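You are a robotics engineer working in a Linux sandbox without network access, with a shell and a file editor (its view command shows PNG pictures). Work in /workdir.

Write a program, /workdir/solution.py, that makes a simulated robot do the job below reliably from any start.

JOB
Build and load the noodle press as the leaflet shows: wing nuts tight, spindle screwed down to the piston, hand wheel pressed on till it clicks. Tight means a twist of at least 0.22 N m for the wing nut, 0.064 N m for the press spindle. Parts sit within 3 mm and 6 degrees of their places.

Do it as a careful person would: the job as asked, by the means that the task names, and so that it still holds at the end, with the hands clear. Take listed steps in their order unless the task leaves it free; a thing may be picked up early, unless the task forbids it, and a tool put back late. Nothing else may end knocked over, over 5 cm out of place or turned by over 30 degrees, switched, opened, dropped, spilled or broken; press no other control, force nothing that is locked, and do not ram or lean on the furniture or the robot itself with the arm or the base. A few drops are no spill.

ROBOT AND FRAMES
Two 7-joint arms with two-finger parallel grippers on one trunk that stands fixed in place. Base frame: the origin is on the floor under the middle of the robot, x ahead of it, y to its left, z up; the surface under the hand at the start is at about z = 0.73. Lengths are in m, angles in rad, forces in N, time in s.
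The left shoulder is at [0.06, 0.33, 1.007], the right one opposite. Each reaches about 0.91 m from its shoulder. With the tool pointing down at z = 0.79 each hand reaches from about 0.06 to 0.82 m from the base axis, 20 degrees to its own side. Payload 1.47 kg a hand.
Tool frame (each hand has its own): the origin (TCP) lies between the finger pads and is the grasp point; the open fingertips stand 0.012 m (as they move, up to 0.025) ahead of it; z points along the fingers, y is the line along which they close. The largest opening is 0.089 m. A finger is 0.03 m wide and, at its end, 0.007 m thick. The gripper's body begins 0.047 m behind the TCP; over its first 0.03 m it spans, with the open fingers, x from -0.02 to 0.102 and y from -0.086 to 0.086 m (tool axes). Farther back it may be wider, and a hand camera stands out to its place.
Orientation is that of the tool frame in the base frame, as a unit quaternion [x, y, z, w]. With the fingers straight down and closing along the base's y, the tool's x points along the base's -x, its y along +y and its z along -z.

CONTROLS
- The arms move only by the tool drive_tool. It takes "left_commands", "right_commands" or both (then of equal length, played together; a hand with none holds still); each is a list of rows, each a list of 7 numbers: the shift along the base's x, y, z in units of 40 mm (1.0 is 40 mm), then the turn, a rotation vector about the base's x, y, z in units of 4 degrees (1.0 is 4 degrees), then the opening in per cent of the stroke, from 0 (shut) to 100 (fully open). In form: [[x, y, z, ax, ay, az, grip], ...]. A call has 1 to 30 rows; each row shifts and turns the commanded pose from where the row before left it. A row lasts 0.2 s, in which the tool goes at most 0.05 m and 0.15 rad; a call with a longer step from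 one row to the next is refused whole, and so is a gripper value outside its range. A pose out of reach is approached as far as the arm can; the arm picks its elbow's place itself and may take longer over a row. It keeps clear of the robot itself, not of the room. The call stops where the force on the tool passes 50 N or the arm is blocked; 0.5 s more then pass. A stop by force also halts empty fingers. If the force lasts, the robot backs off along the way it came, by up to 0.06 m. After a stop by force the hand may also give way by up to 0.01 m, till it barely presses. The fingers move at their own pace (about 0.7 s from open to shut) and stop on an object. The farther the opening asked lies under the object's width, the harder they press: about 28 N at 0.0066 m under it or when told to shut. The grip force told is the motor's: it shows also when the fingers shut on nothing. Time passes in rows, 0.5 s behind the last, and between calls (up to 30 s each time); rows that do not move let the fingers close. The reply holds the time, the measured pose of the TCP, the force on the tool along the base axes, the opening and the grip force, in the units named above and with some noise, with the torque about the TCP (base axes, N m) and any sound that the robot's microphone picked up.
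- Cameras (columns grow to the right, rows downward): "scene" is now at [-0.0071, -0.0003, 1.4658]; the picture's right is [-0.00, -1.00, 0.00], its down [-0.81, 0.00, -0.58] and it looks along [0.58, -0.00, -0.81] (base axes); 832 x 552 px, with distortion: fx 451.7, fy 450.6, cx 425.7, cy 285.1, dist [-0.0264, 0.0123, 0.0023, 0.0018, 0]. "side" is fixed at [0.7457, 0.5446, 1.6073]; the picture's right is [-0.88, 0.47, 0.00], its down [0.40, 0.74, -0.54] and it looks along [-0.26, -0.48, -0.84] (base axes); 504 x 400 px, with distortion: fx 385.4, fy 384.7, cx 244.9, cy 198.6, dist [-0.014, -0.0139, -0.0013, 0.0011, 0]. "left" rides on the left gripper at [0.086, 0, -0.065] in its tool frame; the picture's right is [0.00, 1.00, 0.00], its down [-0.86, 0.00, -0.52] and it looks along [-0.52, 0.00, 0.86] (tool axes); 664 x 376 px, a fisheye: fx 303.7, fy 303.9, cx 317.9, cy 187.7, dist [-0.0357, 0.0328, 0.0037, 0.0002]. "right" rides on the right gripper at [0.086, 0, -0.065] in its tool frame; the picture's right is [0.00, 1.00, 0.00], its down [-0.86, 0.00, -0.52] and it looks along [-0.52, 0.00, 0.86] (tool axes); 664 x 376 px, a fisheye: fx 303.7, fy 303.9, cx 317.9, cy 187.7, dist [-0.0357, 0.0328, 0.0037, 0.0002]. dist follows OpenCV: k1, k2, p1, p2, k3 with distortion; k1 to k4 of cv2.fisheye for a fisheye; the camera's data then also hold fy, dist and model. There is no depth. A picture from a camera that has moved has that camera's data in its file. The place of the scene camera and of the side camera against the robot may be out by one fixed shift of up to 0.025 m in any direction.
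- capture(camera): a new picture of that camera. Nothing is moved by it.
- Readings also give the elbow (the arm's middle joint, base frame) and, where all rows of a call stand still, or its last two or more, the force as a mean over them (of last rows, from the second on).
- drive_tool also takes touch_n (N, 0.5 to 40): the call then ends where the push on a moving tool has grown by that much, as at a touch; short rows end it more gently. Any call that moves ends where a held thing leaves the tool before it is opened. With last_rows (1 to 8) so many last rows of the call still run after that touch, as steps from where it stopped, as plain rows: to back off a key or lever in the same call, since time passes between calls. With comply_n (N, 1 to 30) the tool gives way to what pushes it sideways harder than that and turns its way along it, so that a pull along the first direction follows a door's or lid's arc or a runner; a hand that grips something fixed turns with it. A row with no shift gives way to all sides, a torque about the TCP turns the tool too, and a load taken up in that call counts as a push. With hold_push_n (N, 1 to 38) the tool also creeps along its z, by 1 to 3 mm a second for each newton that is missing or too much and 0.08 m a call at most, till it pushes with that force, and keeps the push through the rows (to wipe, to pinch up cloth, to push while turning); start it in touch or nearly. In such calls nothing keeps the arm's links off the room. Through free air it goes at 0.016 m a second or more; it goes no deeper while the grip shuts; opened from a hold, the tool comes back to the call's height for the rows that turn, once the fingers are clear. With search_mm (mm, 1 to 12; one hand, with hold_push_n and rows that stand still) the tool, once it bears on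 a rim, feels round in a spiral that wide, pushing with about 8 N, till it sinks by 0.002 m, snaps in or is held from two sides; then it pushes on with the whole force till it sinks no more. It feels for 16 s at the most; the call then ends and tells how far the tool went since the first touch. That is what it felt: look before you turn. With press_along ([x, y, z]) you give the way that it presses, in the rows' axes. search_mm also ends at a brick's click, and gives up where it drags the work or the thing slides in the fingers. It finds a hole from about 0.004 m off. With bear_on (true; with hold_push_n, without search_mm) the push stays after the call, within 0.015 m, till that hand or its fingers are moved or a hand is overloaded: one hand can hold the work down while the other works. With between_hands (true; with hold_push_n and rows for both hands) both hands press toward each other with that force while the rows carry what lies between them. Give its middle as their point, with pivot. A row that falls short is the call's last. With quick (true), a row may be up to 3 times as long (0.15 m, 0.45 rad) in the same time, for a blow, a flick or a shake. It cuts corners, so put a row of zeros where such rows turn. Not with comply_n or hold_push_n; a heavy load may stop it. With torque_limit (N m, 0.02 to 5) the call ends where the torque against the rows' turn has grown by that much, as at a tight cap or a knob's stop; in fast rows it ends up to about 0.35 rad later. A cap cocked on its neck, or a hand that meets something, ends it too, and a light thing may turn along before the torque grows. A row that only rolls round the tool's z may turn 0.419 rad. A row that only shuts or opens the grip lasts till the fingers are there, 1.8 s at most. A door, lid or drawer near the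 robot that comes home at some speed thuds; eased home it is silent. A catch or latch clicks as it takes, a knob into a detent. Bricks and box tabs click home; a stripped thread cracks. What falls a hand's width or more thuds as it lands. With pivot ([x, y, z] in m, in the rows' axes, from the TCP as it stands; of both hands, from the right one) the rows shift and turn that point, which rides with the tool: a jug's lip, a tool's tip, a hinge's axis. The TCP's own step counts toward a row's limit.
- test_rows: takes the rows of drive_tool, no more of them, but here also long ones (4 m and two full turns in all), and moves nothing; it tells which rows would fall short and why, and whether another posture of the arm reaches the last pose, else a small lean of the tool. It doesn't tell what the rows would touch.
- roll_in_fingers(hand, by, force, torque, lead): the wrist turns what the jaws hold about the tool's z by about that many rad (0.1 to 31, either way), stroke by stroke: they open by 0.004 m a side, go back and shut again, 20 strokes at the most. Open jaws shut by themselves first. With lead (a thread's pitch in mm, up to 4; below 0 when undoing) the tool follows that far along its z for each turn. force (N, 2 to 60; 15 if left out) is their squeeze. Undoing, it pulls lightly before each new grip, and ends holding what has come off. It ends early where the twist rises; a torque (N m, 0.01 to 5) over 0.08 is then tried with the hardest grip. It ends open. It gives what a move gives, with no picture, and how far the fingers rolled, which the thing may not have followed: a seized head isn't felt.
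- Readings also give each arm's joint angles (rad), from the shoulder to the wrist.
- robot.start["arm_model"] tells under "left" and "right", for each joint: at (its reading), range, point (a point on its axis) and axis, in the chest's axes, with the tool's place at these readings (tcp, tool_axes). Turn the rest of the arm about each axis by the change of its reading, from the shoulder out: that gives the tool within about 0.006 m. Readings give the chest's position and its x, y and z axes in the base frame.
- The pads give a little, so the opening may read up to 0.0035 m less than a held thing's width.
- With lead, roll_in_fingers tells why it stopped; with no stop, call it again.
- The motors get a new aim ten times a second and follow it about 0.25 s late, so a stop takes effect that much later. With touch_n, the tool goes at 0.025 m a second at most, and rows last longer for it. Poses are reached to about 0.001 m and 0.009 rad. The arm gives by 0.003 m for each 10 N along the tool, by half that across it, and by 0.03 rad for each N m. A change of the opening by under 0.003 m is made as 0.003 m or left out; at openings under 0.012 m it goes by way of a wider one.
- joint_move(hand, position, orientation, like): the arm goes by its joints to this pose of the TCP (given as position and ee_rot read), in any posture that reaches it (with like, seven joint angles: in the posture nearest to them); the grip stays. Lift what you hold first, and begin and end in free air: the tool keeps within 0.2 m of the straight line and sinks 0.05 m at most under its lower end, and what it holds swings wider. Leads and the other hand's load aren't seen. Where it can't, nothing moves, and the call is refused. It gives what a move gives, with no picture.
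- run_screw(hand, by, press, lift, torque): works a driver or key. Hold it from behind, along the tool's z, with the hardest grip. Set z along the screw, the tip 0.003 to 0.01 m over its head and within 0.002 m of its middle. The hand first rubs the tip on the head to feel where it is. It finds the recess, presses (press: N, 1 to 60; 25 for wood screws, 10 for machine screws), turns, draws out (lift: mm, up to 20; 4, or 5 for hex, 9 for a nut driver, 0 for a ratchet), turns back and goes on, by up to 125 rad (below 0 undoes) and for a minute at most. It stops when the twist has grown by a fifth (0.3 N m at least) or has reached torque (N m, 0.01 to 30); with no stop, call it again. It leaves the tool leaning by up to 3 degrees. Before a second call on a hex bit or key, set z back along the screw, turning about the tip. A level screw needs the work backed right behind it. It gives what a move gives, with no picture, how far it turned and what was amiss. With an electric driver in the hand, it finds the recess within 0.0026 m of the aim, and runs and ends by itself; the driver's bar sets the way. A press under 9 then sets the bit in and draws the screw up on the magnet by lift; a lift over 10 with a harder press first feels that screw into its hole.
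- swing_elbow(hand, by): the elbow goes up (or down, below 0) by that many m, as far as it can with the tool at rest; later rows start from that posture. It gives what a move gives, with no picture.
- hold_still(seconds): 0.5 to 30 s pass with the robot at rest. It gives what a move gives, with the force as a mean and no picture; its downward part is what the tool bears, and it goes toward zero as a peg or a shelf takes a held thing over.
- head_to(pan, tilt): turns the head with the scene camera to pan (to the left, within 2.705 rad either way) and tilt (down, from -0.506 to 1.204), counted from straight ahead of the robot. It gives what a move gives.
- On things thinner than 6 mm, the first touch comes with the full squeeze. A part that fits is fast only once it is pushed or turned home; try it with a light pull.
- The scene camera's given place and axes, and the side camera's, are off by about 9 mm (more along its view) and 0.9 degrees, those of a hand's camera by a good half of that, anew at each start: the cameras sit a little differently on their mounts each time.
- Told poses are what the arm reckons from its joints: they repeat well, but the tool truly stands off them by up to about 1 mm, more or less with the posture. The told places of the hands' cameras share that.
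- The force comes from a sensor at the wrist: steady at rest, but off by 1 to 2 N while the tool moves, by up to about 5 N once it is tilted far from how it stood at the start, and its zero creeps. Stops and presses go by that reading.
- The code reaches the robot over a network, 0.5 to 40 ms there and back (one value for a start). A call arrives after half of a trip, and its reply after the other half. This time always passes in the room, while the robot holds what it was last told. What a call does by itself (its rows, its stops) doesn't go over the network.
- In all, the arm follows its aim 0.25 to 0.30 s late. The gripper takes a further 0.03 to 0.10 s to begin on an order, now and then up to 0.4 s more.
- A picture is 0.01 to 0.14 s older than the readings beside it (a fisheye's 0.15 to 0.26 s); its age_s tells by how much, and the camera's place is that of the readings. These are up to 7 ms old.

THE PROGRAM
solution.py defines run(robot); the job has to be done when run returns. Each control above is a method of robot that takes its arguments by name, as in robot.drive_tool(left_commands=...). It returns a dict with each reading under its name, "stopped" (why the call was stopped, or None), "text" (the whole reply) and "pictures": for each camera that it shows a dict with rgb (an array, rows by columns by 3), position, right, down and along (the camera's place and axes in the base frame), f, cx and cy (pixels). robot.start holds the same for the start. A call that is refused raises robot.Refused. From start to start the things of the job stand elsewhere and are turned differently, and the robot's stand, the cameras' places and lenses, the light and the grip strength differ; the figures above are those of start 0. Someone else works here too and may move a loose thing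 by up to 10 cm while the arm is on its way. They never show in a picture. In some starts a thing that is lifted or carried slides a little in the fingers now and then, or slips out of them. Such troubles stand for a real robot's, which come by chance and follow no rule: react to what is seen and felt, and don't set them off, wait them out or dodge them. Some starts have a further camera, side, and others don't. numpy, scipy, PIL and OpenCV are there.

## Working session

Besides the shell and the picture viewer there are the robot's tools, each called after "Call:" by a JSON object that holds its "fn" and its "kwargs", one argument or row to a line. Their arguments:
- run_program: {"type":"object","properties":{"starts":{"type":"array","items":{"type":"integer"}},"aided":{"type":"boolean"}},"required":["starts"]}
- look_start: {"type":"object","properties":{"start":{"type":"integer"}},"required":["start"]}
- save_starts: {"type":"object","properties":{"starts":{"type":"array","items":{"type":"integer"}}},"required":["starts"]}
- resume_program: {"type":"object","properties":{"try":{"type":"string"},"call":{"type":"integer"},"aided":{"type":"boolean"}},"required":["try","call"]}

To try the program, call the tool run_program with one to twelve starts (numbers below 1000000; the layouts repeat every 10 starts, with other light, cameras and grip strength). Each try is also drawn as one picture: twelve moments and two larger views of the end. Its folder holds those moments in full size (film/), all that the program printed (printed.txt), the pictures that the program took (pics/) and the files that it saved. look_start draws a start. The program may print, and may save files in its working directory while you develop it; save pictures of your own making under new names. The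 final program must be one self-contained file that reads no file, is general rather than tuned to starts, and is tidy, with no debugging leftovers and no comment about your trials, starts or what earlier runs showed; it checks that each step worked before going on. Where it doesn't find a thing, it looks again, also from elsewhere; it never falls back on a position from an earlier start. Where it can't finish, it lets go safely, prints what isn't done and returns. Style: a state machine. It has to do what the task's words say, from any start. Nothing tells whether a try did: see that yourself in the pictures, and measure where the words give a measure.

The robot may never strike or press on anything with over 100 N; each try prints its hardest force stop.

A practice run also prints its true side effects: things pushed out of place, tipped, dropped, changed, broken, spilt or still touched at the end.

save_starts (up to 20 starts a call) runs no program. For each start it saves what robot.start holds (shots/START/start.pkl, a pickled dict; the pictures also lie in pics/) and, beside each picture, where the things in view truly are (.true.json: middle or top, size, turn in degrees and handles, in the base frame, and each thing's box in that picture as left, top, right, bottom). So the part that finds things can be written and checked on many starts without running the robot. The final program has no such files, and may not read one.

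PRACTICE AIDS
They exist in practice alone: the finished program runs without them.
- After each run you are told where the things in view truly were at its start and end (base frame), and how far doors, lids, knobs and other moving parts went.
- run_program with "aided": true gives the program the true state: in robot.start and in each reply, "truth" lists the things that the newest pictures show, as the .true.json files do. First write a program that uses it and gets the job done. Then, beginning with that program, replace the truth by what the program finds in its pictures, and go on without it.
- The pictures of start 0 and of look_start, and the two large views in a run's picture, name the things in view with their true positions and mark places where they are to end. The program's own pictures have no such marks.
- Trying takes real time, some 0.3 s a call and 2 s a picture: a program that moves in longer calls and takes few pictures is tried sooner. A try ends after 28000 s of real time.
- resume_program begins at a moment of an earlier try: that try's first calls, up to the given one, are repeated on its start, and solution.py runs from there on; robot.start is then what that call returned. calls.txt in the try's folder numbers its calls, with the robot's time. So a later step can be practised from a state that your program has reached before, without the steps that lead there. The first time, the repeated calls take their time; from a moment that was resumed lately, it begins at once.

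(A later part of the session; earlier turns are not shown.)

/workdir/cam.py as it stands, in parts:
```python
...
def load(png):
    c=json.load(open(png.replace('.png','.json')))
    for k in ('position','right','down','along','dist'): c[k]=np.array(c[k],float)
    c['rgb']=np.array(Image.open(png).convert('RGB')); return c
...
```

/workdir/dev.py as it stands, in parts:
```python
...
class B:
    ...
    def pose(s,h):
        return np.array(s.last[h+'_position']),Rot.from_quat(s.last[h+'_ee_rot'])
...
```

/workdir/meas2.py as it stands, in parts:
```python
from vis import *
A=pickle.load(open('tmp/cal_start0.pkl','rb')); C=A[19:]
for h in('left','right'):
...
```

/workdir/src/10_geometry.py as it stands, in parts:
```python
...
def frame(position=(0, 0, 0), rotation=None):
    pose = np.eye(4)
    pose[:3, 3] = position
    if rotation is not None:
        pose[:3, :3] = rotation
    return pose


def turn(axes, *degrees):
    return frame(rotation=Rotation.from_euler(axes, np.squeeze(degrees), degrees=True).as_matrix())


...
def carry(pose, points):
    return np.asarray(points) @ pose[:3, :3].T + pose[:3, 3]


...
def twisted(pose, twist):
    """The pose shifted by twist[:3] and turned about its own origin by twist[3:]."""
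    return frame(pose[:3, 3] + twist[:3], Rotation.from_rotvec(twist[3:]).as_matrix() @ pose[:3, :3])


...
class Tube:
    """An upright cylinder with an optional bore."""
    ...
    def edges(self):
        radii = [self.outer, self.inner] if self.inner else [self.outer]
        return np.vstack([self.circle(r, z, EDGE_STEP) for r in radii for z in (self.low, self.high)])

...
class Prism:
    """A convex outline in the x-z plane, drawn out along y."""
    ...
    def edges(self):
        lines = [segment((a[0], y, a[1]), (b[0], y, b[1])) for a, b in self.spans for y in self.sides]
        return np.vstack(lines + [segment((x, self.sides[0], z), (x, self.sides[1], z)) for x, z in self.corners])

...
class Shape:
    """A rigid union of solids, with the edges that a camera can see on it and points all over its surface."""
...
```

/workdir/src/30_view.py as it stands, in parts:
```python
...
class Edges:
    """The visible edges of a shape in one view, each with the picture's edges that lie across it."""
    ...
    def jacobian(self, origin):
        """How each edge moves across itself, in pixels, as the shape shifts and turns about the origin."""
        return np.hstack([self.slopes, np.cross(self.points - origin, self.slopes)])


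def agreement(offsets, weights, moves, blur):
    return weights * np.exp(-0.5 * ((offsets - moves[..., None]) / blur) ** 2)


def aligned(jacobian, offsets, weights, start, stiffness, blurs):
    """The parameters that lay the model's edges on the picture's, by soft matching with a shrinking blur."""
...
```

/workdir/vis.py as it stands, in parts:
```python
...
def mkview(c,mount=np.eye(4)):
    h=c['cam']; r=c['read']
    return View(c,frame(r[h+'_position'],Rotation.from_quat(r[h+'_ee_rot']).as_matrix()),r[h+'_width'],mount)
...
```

View /workdir/tmp/a.png

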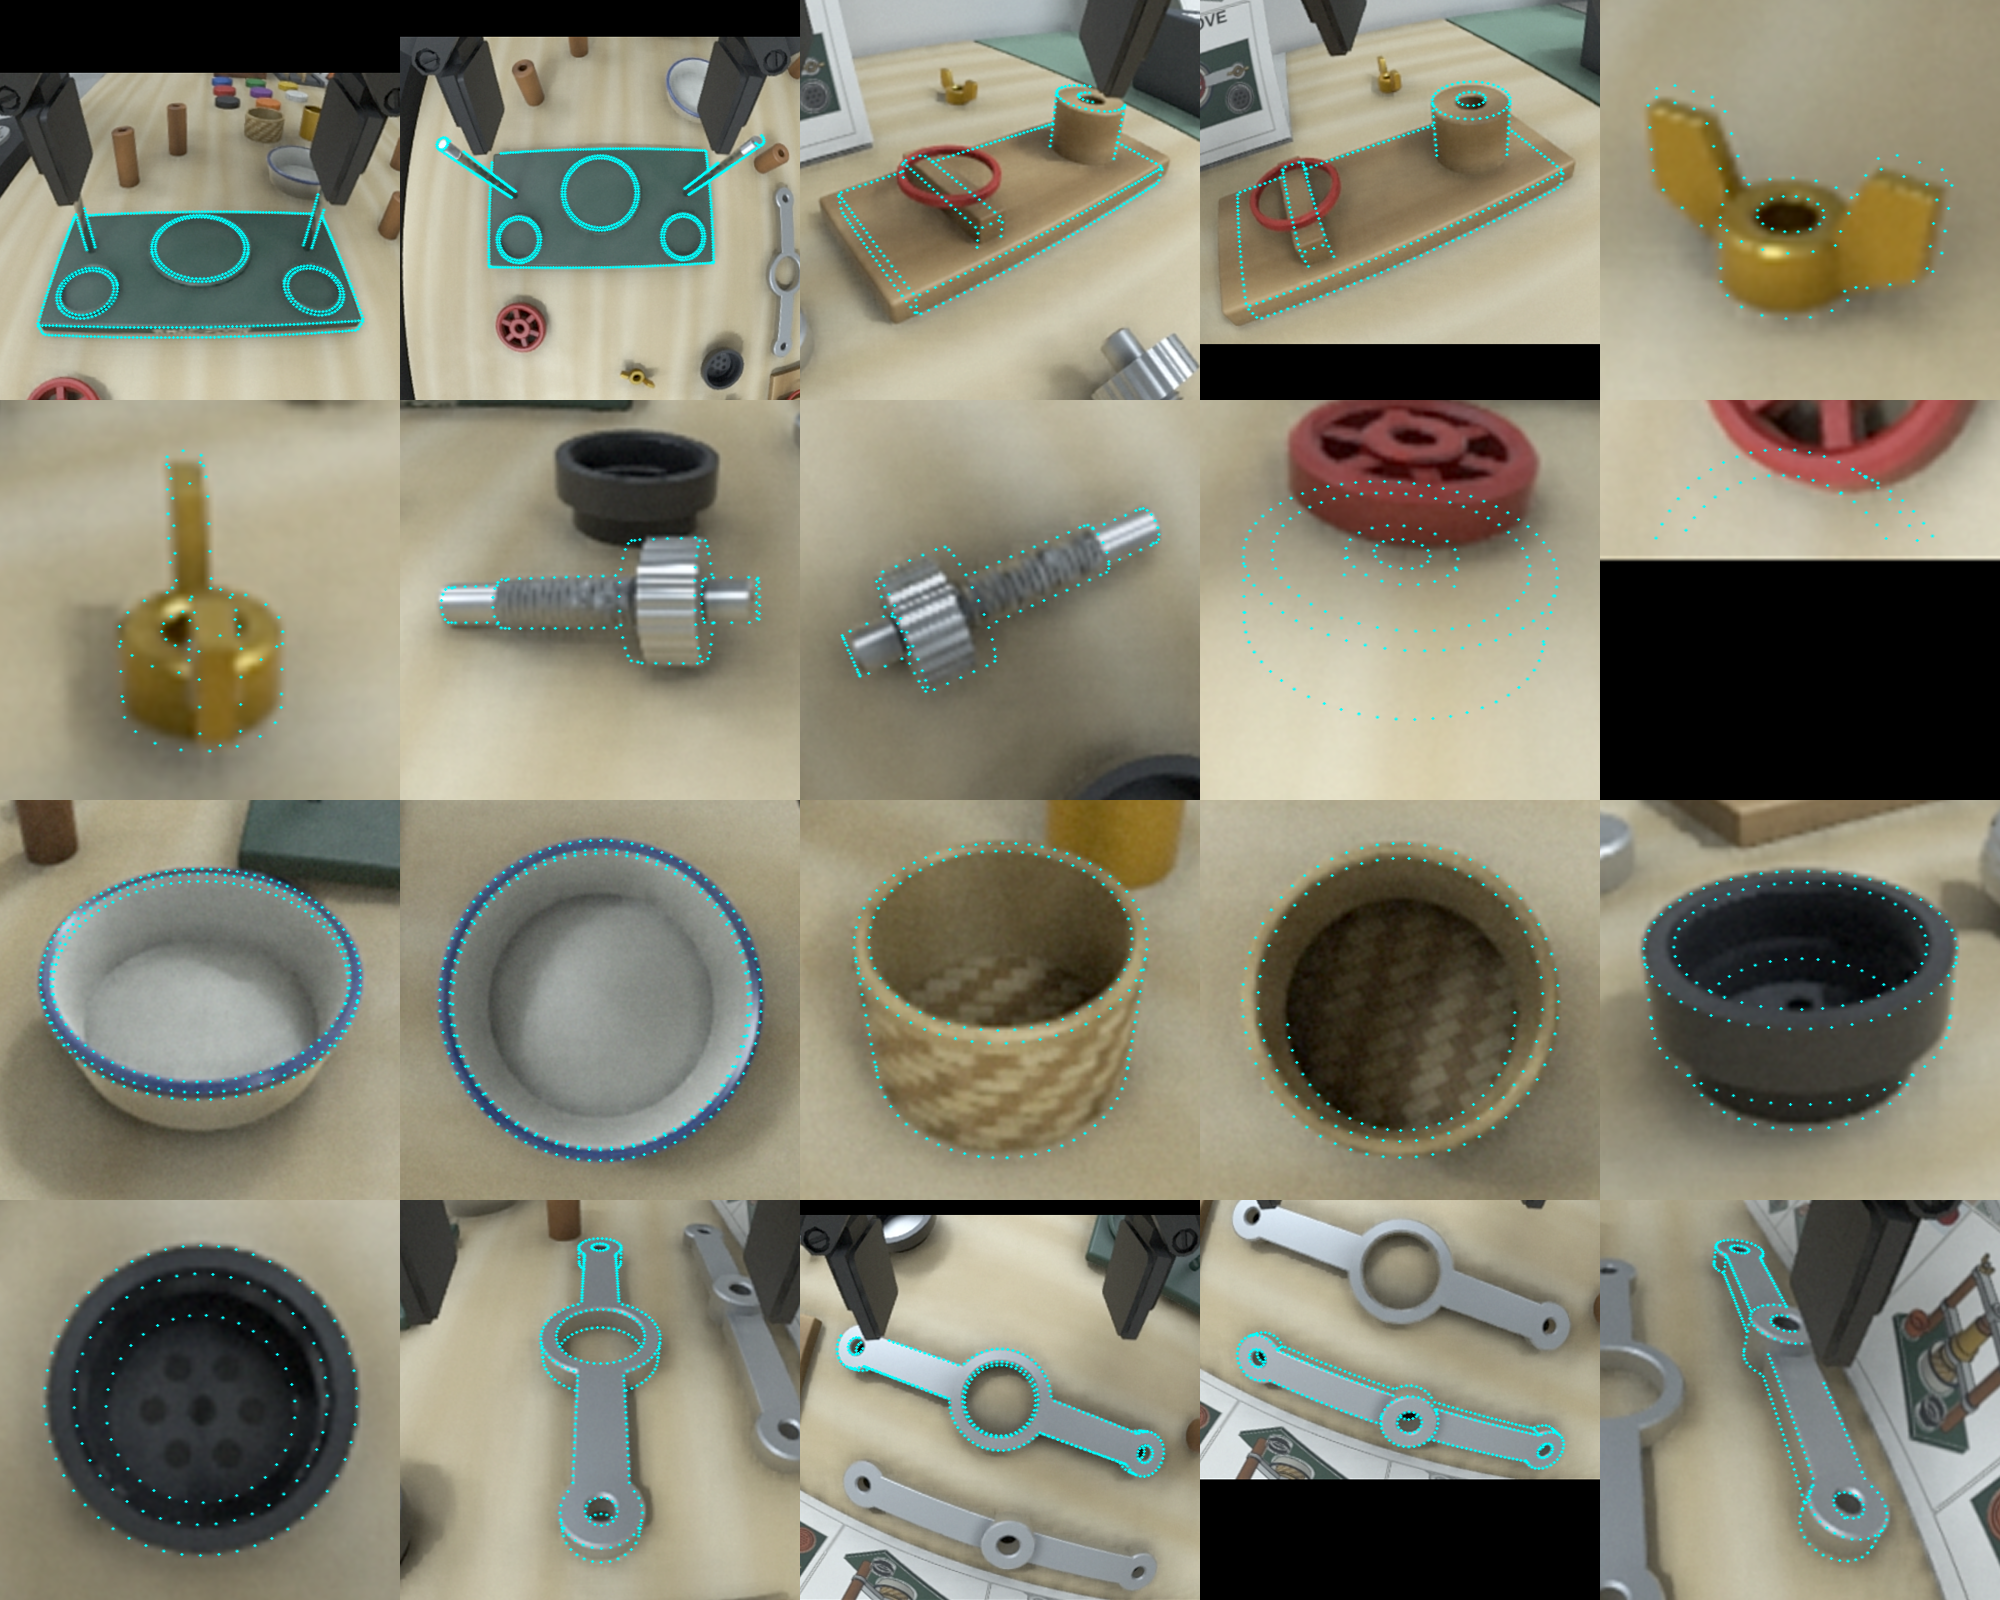

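```bash
cd /workdir; cat > meas3.py <<'EOF'
from vis import *
A=pickle.load(open('tmp/cal_start0.pkl','rb')); A=A[1:]
V=[mkview(c) for c in A]
m=1e-3
def base(d): return Shape(box("green",(-d['L']*m,d['L']*m),(-d['W']*m,d['W']*m),(0,d['P']*m)),Tube("green",d['Ro']*m,d['Ri']*m,d['P']*m,d['rh']*m,y=d['RY']*m),
   *[Tube("green",d['ro']*m,d['ri']*m,d['P']*m,d['rh']*m,s*d['DX']*m,d['DY']*m) for s in SIDES],*[Tube("m",d['r']*m,0,d['P']*m,d['top']*m,s*d['RX']*m,d['RY']*m) for s in SIDES])
def stand(d): return Shape(box("b",(-d['L']*m,d['L']*m),(-d['W']*m,d['W']*m),(0,d['P']*m)),box("b",(d['x0']*m,d['x1']*m),(-d['w']*m,d['w']*m),(d['P']*m,d['h']*m)),Tube("b",d['ro']*m,d['ri']*m,d['P']*m,d['H']*m,x=d['x']*m))
def tube(d): return Shape(Tube('a',d['ro']*m,d.get('ri',0)*m,d.get('z',0)*m,d['h']*m))
def dief(d): return Shape(Tube('a',d['ro']*m,d['ri']*m,d['z']*m,d['h']*m),Tube('a',d['r2']*m,0.017,0,d['z']*m-1e-4))
def cp(d): return Shape(Tube("s",d['ro']*m,d['ri']*m,0,d['H']*m+1e-5),*[box("s",(s*(d['ro']*m-0.004),s*0.086),(-d['w']*m,d['w']*m),(0,d['h']*m)) for s in SIDES],*[Tube("s",d['eo']*m,d['ei']*m,0,d['h']*m,x=s*d['X']*m) for s in SIDES])
def nut(d): return Shape(Tube('a',d['ro']*m,d['ri']*m,0,d['h']*m),*[Prism('a',[(s*x*m,z*m) for x,z in((8,d['z0']),(d['x1'],d['z1']),(d['x2'],d['z2']),(d['x3'],d['z2']),(8,d['z4']))],-d['t']*m,d['t']*m) for s in SIDES])
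def spin(d): return Shape(Tube("s",d['r0']*m,0,0,d['z0']*m),Tube("s",d['r1']*m,0,d['z0']*m,d['z1']*m),Tube("s",d['r2']*m,0,d['z1']*m+2e-4,d['z2']*m),Tube("s",d['r3']*m,0,d['z2']*m+2e-4,d['z3']*m))
def wheel(d): return Shape(Tube("r",d['ro']*m,d['ri']*m,0,d['h']*m),Tube("r",d['ho']*m,d['hi']*m,0,d['hh']*m),Tube("d",d['ri']*m-1e-4,d['ho']*m+1e-4,0.001,0.009,drawn=False))
def bowl(d): return Shape(Tube('a',d['ro']*m,d['ri']*m,d['z']*m,d['h']*m),Tube('a',d['fo']*m,0,0,d['fz']*m),Tube('a',0.0415,0.0405,0.014,0.025,drawn=False))
S=standing
M={'base':(base,dict(L=125,W=65,P=13,Ro=41,Ri=38,rh=16,RY=15,ro=25,ri=22,DX=89,DY=-35,r=4,top=176,RX=96),[S(.456,.031,.73,1)],ON_TABLE),
'stand':(stand,dict(L=85,W=35,P=10,x0=-45.5,x1=-34.5,w=28,h=20,ro=17,ri=6.5,H=40,x=45),[S(.7194,-.2725,.73,-87.5)],ON_TABLE),
'seal':(tube,dict(ro=20,ri=17,z=24,h=28),[S(.717,-.232,.73)],SLIDING),
'sieve':(tube,dict(ro=29.5,ri=26.5,h=38),[S(.555,.314,.73)],SLIDING),
'short':(tube,dict(ro=12.3,ri=5.2,h=50),[S(.665,.088,.73),S(.765,.251,.73)],SLIDING),
'long':(tube,dict(ro=12.3,ri=5.2,h=70),[S(.428,.248,.73),S(.374,.172,.73)],SLIDING),
'barrel':(tube,dict(ro=20,ri=17.5,h=50),[S(.637,.324,.73)],SLIDING),
'dough':(tube,dict(ro=16,h=48),[S(.904,.259,.73)],SLIDING),
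'piston':(tube,dict(ro=16.5,h=24),[S(.728,.381,.73)],SLIDING),
'die':(dief,dict(ro=26,ri=21,z=10,h=24,r2=20),[S(.414,-.338,.73),S(.55,-.33,.73),S(.597,-.16,.73)],SLIDING),
'yoke':(cp,dict(ro=29,ri=21.5,H=12,w=10,h=12,eo=14,ei=5.5,X=96),[S(.6895,-.0526,.73,-90.5)],ON_TABLE),
'bridge':(cp,dict(ro=16,ri=6.8,H=20,w=10,h=12,eo=14,ei=5.5,X=96),[S(.7674,-.0192,.73,-90)],ON_TABLE),
'nut':(nut,dict(ro=9,ri=4.3,h=10,z0=2,x1=20,z1=9,x2=20.5,z2=21,x3=12,z4=10,t=2),[S(.4965,-.164,.73,-24.4)],ON_TABLE),
'spindle':(spin,dict(r0=4.5,z0=15,r1=6,z1=50,r2=14,z2=64,r3=5,z3=76),[frame((0.5572,-0.2268,0.7349))@turn('ZY',-5.6,79.8)],FREE),
'wheel':(wheel,dict(ro=28,ri=23,h=14,ho=10,hi=5,hh=14),[S(.361,-.123,.73)],SLIDING),
'bowl':(bowl,dict(ro=45,ri=41.5,z=26,h=29,fo=36,fz=3),[S(.580,.177,.73)],SLIDING)}
b,d,P,fr=M['wheel']; P[0],s=fit(b(d),P[0],[V[18+i] for i in(2,23,24)],fr,0.025); print(P[0][:3,3],s)
for it in range(5):
    idx={};n=12+6*len(V); stiff=[1/0.003**2]*3+[1/0.01**2]*3; stiff=stiff*2+([4/0.0005**2]*3+[4/0.001**2]*3)*len(V)
    for k,(b,d,P,fr) in M.items():
        idx[k]=n; n+=len(d)+len(P)*len(fr); stiff+=[2.0]*len(d)+[1/0.003**2 if f[3:].sum()==0 else 100 for f in fr]*len(P)
    Js=[];O=[];W=[]
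    for k,(b,d,P,fr) in M.items():
        sh=b(d); pert=[b({**d,a:d[a]+0.002}) for a in d]
        for j,p in enumerate(P):
            for i,v in enumerate(V):
                if np.linalg.norm(v.eye-p[:3,3])>0.36: continue
                e=Edges(v,sh,p,[],0.002)
                if len(e.points)<10: continue
                J=np.zeros((len(e.points),n),np.float32); eye=carry(np.linalg.inv(p),v.eye)
                for a,s2 in enumerate(pert):
                    q=carry(p,s2.edges(eye)[:,:3]); dd,ii=cKDTree(q).query(e.points); J[:,idx[k]+a]=((q[ii]-e.points)*e.slopes).sum(1)/0.002*(dd<2e-5)
                o=idx[k]+len(d)+j*len(fr); J[:,o:o+len(fr)]=e.jacobian(p[:3,3])@fr.T
                Jc=-e.jacobian(v.eye); J[:,12+6*i:18+6*i]=Jc; R=v.pose[:3,:3]; o=6*(A[i]['cam']=='right')
                J[:,o:o+3]=Jc[:,:3]@R; J[:,o+3:o+6]=Jc[:,3:]@R
                Js.append(J);O.append(e.offsets);W.append(e.weights)
    J=np.vstack(Js).astype(float);O=np.vstack(O);W=np.vstack(W)
    x=aligned(J,O,W,np.zeros(n),np.array(stiff),[2,2,1.5,1.5,1,1] if it<2 else [1,1,.8,.8,.7])
    print(it,len(J),agreement(O,W,J@x,1).max(1).mean().round(3),(x[:12]*1e3).round(2),(x[12:12+6*len(V)].reshape(-1,6).std(0)*1e3).round(2))
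    for i,v in enumerate(V):
        o=6*(A[i]['cam']=='right'); v.pose=v.pose@twisted(np.eye(4),x[o:o+6])
    for k,(b,d,P,fr) in M.items():
        for a,key in enumerate(d): d[key]+=x[idx[k]+a]
        for j in range(len(P)): o=idx[k]+len(d)+j*len(fr); P[j]=twisted(P[j],x[o:o+len(fr)]@fr)
for k,(b,d,P,fr) in M.items(): print(k,{a:round(float(v),1) for a,v in d.items()},[p[:3,3].round(4).tolist() for p in P])
EOF
time python3 meas3.py
```

```text
[ 0.36592174 -0.10460231  0.73      ] 0.5225981335792702
0 43004 0.621 [-0.19 -1.13  1.79 -1.74  0.36  1.56 -0.06 -0.61  1.   -0.1  -0.04  1.03] [0.26 0.28 0.24 0.47 0.4  0.42]
1 45256 0.629 [-0.06  0.    0.07  0.09  0.27  0.27 -0.06 -0.12  0.13 -0.16  0.28 -0.07] [0.29 0.27 0.27 0.52 0.44 0.45]
2 45095 0.631 [ 0.05  0.03  0.07  0.27 -0.19 -0.16  0.01 -0.09  0.01 -0.27 -0.03 -0.01] [0.28 0.27 0.24 0.47 0.4  0.38]
3 45140 0.63 [-0.01 -0.02  0.01 -0.05  0.03  0.03  0.02 -0.    0.   -0.01 -0.05 -0.01] [0.28 0.27 0.25 0.46 0.4  0.38]
4 45106 0.63 [-0.    0.    0.01  0.02  0.01 -0.    0.   -0.    0.01 -0.    0.    0.  ] [0.28 0.27 0.24 0.46 0.4  0.38]
base {'L': 124.5, 'W': 64.4, 'P': 11.9, 'Ro': 41.7, 'Ri': 41.7, 'rh': 12.5, 'RY': 13.5, 'ro': 23.8, 'ri': 23.8, 'DX': 88.5, 'DY': -31.7, 'r': 3.8, 'top': 173.8, 'RX': 95.2} [[0.4564, 0.0311, 0.73]]
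stand {'L': 84.6, 'W': 34.7, 'P': 10.5, 'x0': -45.9, 'x1': -34.3, 'w': 27.8, 'h': 23.1, 'ro': 17.8, 'ri': 6.7, 'H': 39.0, 'x': 44.9} [[0.7189, -0.2713, 0.73]]
seal {'ro': 20.1, 'ri': 17.2, 'z': 24.1, 'h': 27.2} [[0.7167, -0.2313, 0.73]]
sieve {'ro': 29.5, 'ri': 26.6, 'h': 36.8} [[0.5549, 0.3148, 0.73]]
short {'ro': 12.3, 'ri': 4.4, 'h': 48.3} [[0.6647, 0.089, 0.73], [0.7652, 0.2523, 0.73]]
long {'ro': 12.3, 'ri': 4.6, 'h': 68.5} [[0.4281, 0.2488, 0.73], [0.3737, 0.1732, 0.73]]
barrel {'ro': 20.0, 'ri': 17.1, 'h': 48.1} [[0.6371, 0.3251, 0.73]]
dough {'ro': 15.7, 'h': 44.8} [[0.9033, 0.2601, 0.73]]
piston {'ro': 16.4, 'h': 21.5} [[0.7277, 0.3828, 0.73]]
die {'ro': 25.9, 'ri': 21.8, 'z': 11.3, 'h': 23.3, 'r2': 20.5} [[0.4135, -0.3375, 0.73], [0.5498, -0.3292, 0.73], [0.5974, -0.1592, 0.73]]
yoke {'ro': 29.1, 'ri': 21.7, 'H': 10.1, 'w': 10.5, 'h': 10.6, 'eo': 14.6, 'ei': 4.8, 'X': 95.0} [[0.6899, -0.0524, 0.73]]
bridge {'ro': 15.8, 'ri': 6.5, 'H': 18.4, 'w': 10.5, 'h': 10.6, 'eo': 14.8, 'ei': 4.8, 'X': 95.1} [[0.7681, -0.0192, 0.73]]
nut {'ro': 8.9, 'ri': 4.3, 'h': 8.3, 'z0': -0.5, 'x1': 19.8, 'z1': 7.3, 'x2': 20.9, 'z2': 18.9, 'x3': 11.8, 'z4': 8.5, 't': 1.9} [[0.4967, -0.164, 0.73]]
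spindle {'r0': 5.0, 'z0': 15.8, 'r1': 5.7, 'z1': 51.9, 'r2': 14.1, 'z2': 64.2, 'r3': 4.8, 'z3': 74.7} [[0.5573, -0.2265, 0.7343]]
wheel {'ro': 28.8, 'ri': 21.8, 'h': 10.6, 'ho': 11.6, 'hi': 5.3, 'hh': 12.1} [[0.3665, -0.1042, 0.73]]
bowl {'ro': 45.5, 'ri': 41.9, 'z': 27.1, 'h': 27.1, 'fo': 37.4, 'fz': -1.7} [[0.5804, 0.1785, 0.73]]
real	0m15.620s
user	0m20.379s
sys	0m1.798s
```

```bash
cd /workdir && ls -la . src && cat src/00_head.py src/10_geometry.py
```

```text
.:
total 88
drwxr-xr-x  8 agent agent 4096 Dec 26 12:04 .
drwxr-xr-x 22 root  root  4096 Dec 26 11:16 ..
-rw-r--r--  1 agent agent 1890 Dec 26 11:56 body.py
-rw-r--r--  1 agent agent 2666 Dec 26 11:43 cal0.py
-rw-r--r--  1 agent agent 1040 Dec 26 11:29 cam.py
-rw-r--r--  1 agent agent 3341 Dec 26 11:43 dev.py
-rw-r--r--  1 agent agent  407 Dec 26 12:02 meas0.py
-rw-r--r--  1 agent agent 1541 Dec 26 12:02 meas1.py
-rw-r--r--  1 agent agent 1254 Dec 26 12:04 meas2.py
-rw-r--r--  1 agent agent 5415 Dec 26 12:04 meas3.py
-rw-r--r--  1 agent agent  512 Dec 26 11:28 mont.py
drwxr-xr-x  2 agent agent 4096 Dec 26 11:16 pics
drwxr-xr-x 16 agent agent 4096 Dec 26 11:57 runs
drwxr-xr-x 22 agent agent 4096 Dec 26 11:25 shots
-rw-r--r--  1 agent agent 5231 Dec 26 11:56 solution.py
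drwxr-xr-x  2 agent agent 4096 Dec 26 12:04 src
drwxr-xr-x  3 agent agent 4096 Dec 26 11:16 start0
drwxr-xr-x  2 agent agent 4096 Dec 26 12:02 tmp
-rw-r--r--  1 agent agent 1313 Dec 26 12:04 vis.py

src:
total 40
drwxr-xr-x 2 agent agent 4096 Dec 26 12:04 .
drwxr-xr-x 8 agent agent 4096 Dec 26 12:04 ..
-rw-r--r-- 1 agent agent  299 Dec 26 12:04 00_head.py
-rw-r--r-- 1 agent agent 8715 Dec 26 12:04 10_geometry.py
-rw-r--r-- 1 agent agent 4416 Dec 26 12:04 20_parts.py
-rw-r--r-- 1 agent agent 7705 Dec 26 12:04 30_view.py
"""Builds and loads the noodle press as its leaflet shows."""

import functools
import itertools
from dataclasses import dataclass, field, replace

import cv2
import numpy as np
from scipy.optimize import least_squares
from scipy.spatial import cKDTree
from scipy.spatial.transform import Rotation

# ---------------------------------------------------------------- geometry

UP = np.array([0.0, 0.0, 1.0])
SKIN_STEP = 0.004
EDGE_STEP = 0.003
GRAZE = 0.0003


def frame(position=(0, 0, 0), rotation=None):
    pose = np.eye(4)
    pose[:3, 3] = position
    if rotation is not None:
        pose[:3, :3] = rotation
    return pose


def turn(axes, *degrees):
    return frame(rotation=Rotation.from_euler(axes, np.squeeze(degrees), degrees=True).as_matrix())


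def standing(x, y, z, yaw=0.0):
    return frame((x, y, z)) @ turn("z", yaw)


def carry(pose, points):
    return np.asarray(points) @ pose[:3, :3].T + pose[:3, 3]


def shifted(pose, shift):
    return frame(shift) @ pose


def twisted(pose, twist):
    """The pose shifted by twist[:3] and turned about its own origin by twist[3:]."""
    return frame(pose[:3, 3] + twist[:3], Rotation.from_rotvec(twist[3:]).as_matrix() @ pose[:3, :3])


def yaw_of(pose):
    """Heading of the x axis in degrees, taken from the y axis so that a lean does not disturb it."""
    return np.degrees(np.arctan2(-pose[0, 1], pose[1, 1]))


def tilt_of(pose):
    return np.degrees(np.arccos(np.clip(pose[2, 2], -1, 1)))


def gap(a, b):
    return float(np.linalg.norm(a[:3, 3] - b[:3, 3]))


def wrapped(degrees, period=360.0):
    return (degrees + period / 2) % period - period / 2


def spaced(low, high, step):
    return np.linspace(low, high, max(2, int(np.ceil(abs(high - low) / step)) + 1))


def grid(*axes):
    return np.stack(np.meshgrid(*axes, indexing="ij"), -1).reshape(-1, len(axes))


def segment(a, b):
    """Points inside the line from a to b, each with the line's direction."""
    a, b = np.asarray(a, float), np.asarray(b, float)
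    length = np.linalg.norm(b - a)
    count = max(1, int(length / EDGE_STEP))
    along = (np.arange(count)[:, None] + 0.5) / count
    return np.hstack([a + along * (b - a), np.tile((b - a) / length, (count, 1))])


class Tube:
    """An upright cylinder with an optional bore."""

    def __init__(self, colour, outer, inner, low, high, x=0.0, y=0.0, drawn=True):
        self.colour, self.outer, self.inner, self.low, self.high = colour, outer, inner, low, high
        self.centre, self.drawn = np.array([x, y, 0.0]), drawn

    def circle(self, radius, z, step):
        count = max(16, int(2 * np.pi * radius / step))
        angle = np.arange(count) * 2 * np.pi / count
        cos, sin = np.cos(angle), np.sin(angle)
        return np.column_stack([self.centre[0] + radius * cos, self.centre[1] + radius * sin, z + 0 * cos,
                                -sin, cos, 0 * cos])

    def edges(self):
        radii = [self.outer, self.inner] if self.inner else [self.outer]
        return np.vstack([self.circle(r, z, EDGE_STEP) for r in radii for z in (self.low, self.high)])

    def outline(self, eye):
        away = eye[:2] - self.centre[:2]
        distance = np.linalg.norm(away)
        if distance < 1.5 * self.outer:
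            return []
        angles = np.arctan2(away[1], away[0]) + np.arccos(self.outer / distance) * np.array([-1, 1])
        feet = [self.centre + self.outer * np.array([np.cos(a), np.sin(a), 0]) for a in angles]
        return [segment(foot + self.low * UP, foot + self.high * UP) for foot in feet]

    def skin(self):
        walls = [(r, z) for r in (self.outer, self.inner) if r for z in spaced(self.low, self.high, SKIN_STEP)]
        ends = [(r, z) for r in spaced(self.inner, self.outer, SKIN_STEP) for z in (self.low, self.high)]
        return np.vstack([self.circle(r, z, SKIN_STEP)[:, :3] for r, z in sorted(set(walls + ends))])

    def holds(self, points, margin=0.0):
        radius = np.linalg.norm(points[:, :2] - self.centre[:2], axis=1)
        return ((radius < self.outer + margin) & (radius >= self.inner - margin * bool(self.inner))
                & (points[:, 2] > self.low - margin) & (points[:, 2] < self.high + margin))

    def blocks(self, start, ray):
        start = start - self.centre
        a = (ray[:, :2] ** 2).sum(1) + 1e-12
        b = (start[:, :2] * ray[:, :2]).sum(1)
        c = (start[:, :2] ** 2).sum(1)

        def within(radius):
            root = np.sqrt(np.maximum(b * b - a * (c - radius * radius), 0))
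            return (-b - root) / a, (-b + root) / a

        ends = (np.array([[self.low + GRAZE], [self.high - GRAZE]]) - start[:, 2]) / (ray[:, 2] + 1e-12)
        enter, leave = within(self.outer - GRAZE)
        enter = np.maximum(np.maximum(enter, ends.min(0)), 0)
        leave = np.minimum(np.minimum(leave, ends.max(0)), 1)
        if not self.inner:
            return leave > enter
        bore_in, bore_out = within(self.inner + GRAZE)
        return (leave > enter) & ((enter < bore_in) | (leave > bore_out))


class Prism:
    """A convex outline in the x-z plane, drawn out along y."""

    def __init__(self, colour, corners, y_low, y_high, drawn=True):
        self.colour, self.drawn = colour, drawn
        self.sides = (min(y_low, y_high), max(y_low, y_high))
        self.corners = np.array(corners, float)
        self.spans = list(zip(self.corners, np.roll(self.corners, -1, 0)))
        planes = [[0, -1, 0, self.sides[0]], [0, 1, 0, -self.sides[1]]]
        for a, b in self.spans:
            normal = np.array([b[1] - a[1], a[0] - b[0]]) / np.linalg.norm(b - a)
            normal *= np.sign(normal @ (a - self.corners.mean(0)))
            planes.append([normal[0], 0, normal[1], -normal @ a])
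        self.planes = np.array(planes)

    def edges(self):
        lines = [segment((a[0], y, a[1]), (b[0], y, b[1])) for a, b in self.spans for y in self.sides]
        return np.vstack(lines + [segment((x, self.sides[0], z), (x, self.sides[1], z)) for x, z in self.corners])

    def outline(self, eye):
        return []

    def skin(self):
        low, high = self.corners.min(0), self.corners.max(0)
        ends = grid(spaced(low[0], high[0], SKIN_STEP), self.sides, spaced(low[1], high[1], SKIN_STEP))
        rim = np.vstack([a + spaced(0, 1, SKIN_STEP / np.linalg.norm(b - a))[1:, None] * (b - a) for a, b in self.spans])
        walls = [np.insert(rim, 1, y, axis=1) for y in spaced(*self.sides, SKIN_STEP)[1:-1]]
        return np.vstack([ends[self.holds(ends, 1e-6)], *walls])

    def holds(self, points, margin=0.0):
        return (points @ self.planes[:, :3].T + self.planes[:, 3] < margin).all(1)

    def blocks(self, start, ray):
        speed = ray @ self.planes[:, :3].T + 1e-12
        cross = -(start @ self.planes[:, :3].T + self.planes[:, 3] + GRAZE) / speed
        return np.where(speed > 0, cross, 1).min(1) > np.where(speed < 0, cross, 0).max(1)


def box(colour, xs, ys, zs, drawn=True):
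    return Prism(colour, [(xs[0], zs[0]), (xs[1], zs[0]), (xs[1], zs[1]), (xs[0], zs[1])], *ys, drawn)


class Shape:
    """A rigid union of solids, with the edges that a camera can see on it and points all over its surface."""

    def __init__(self, *solids):
        self.solids = solids
        skins = [solid.skin() for solid in solids]
        skins = [skin[~self.buried(skin, solid, -1e-4)] for solid, skin in zip(solids, skins)]
        self.skin = np.vstack(skins)
        self.colours = np.concatenate([[solid.colour] * len(skin) for solid, skin in zip(solids, skins)])
        self.low, self.high = self.skin.min(0), self.skin.max(0)
        self.middle = (self.low + self.high) / 2
        self.radius = np.linalg.norm(self.skin - self.middle, axis=1).max()

    def fixed_edges(self):
        return np.vstack([self.exposed(solid, solid.edges()) for solid in self.solids if solid.drawn])

    def buried(self, points, own, margin):
        return np.any([np.zeros(len(points), bool)] + [s.holds(points, margin) for s in self.solids if s is not own], 0)

    def exposed(self, solid, edges):
        return edges[~self.buried(edges[:, :3], solid, 1e-4)]

    def edges(self, eye):
        outlines = [self.exposed(s, line) for s in self.solids if s.drawn for line in s.outline(eye)]
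        return np.vstack([self.fixed_edges, *outlines])

    def holds(self, points, margin=0.0):
        return self.buried(points, None, margin)

    def hides(self, pose, points, eye):
        """Which of the points this shape, standing at the pose, hides from the eye."""
        rays = eye - points
        to_middle = carry(pose, self.middle) - points
        along = np.clip((to_middle * rays).sum(1) / (rays * rays).sum(1), 0, 1)
        near = np.linalg.norm(to_middle - along[:, None] * rays, axis=1) < self.radius
        if near.any():
            start, ray = carry(np.linalg.inv(pose), points[near]), rays[near] @ pose[:3, :3]
            near[near] = np.any([solid.blocks(start, ray) for solid in self.solids], 0)
        return near
```

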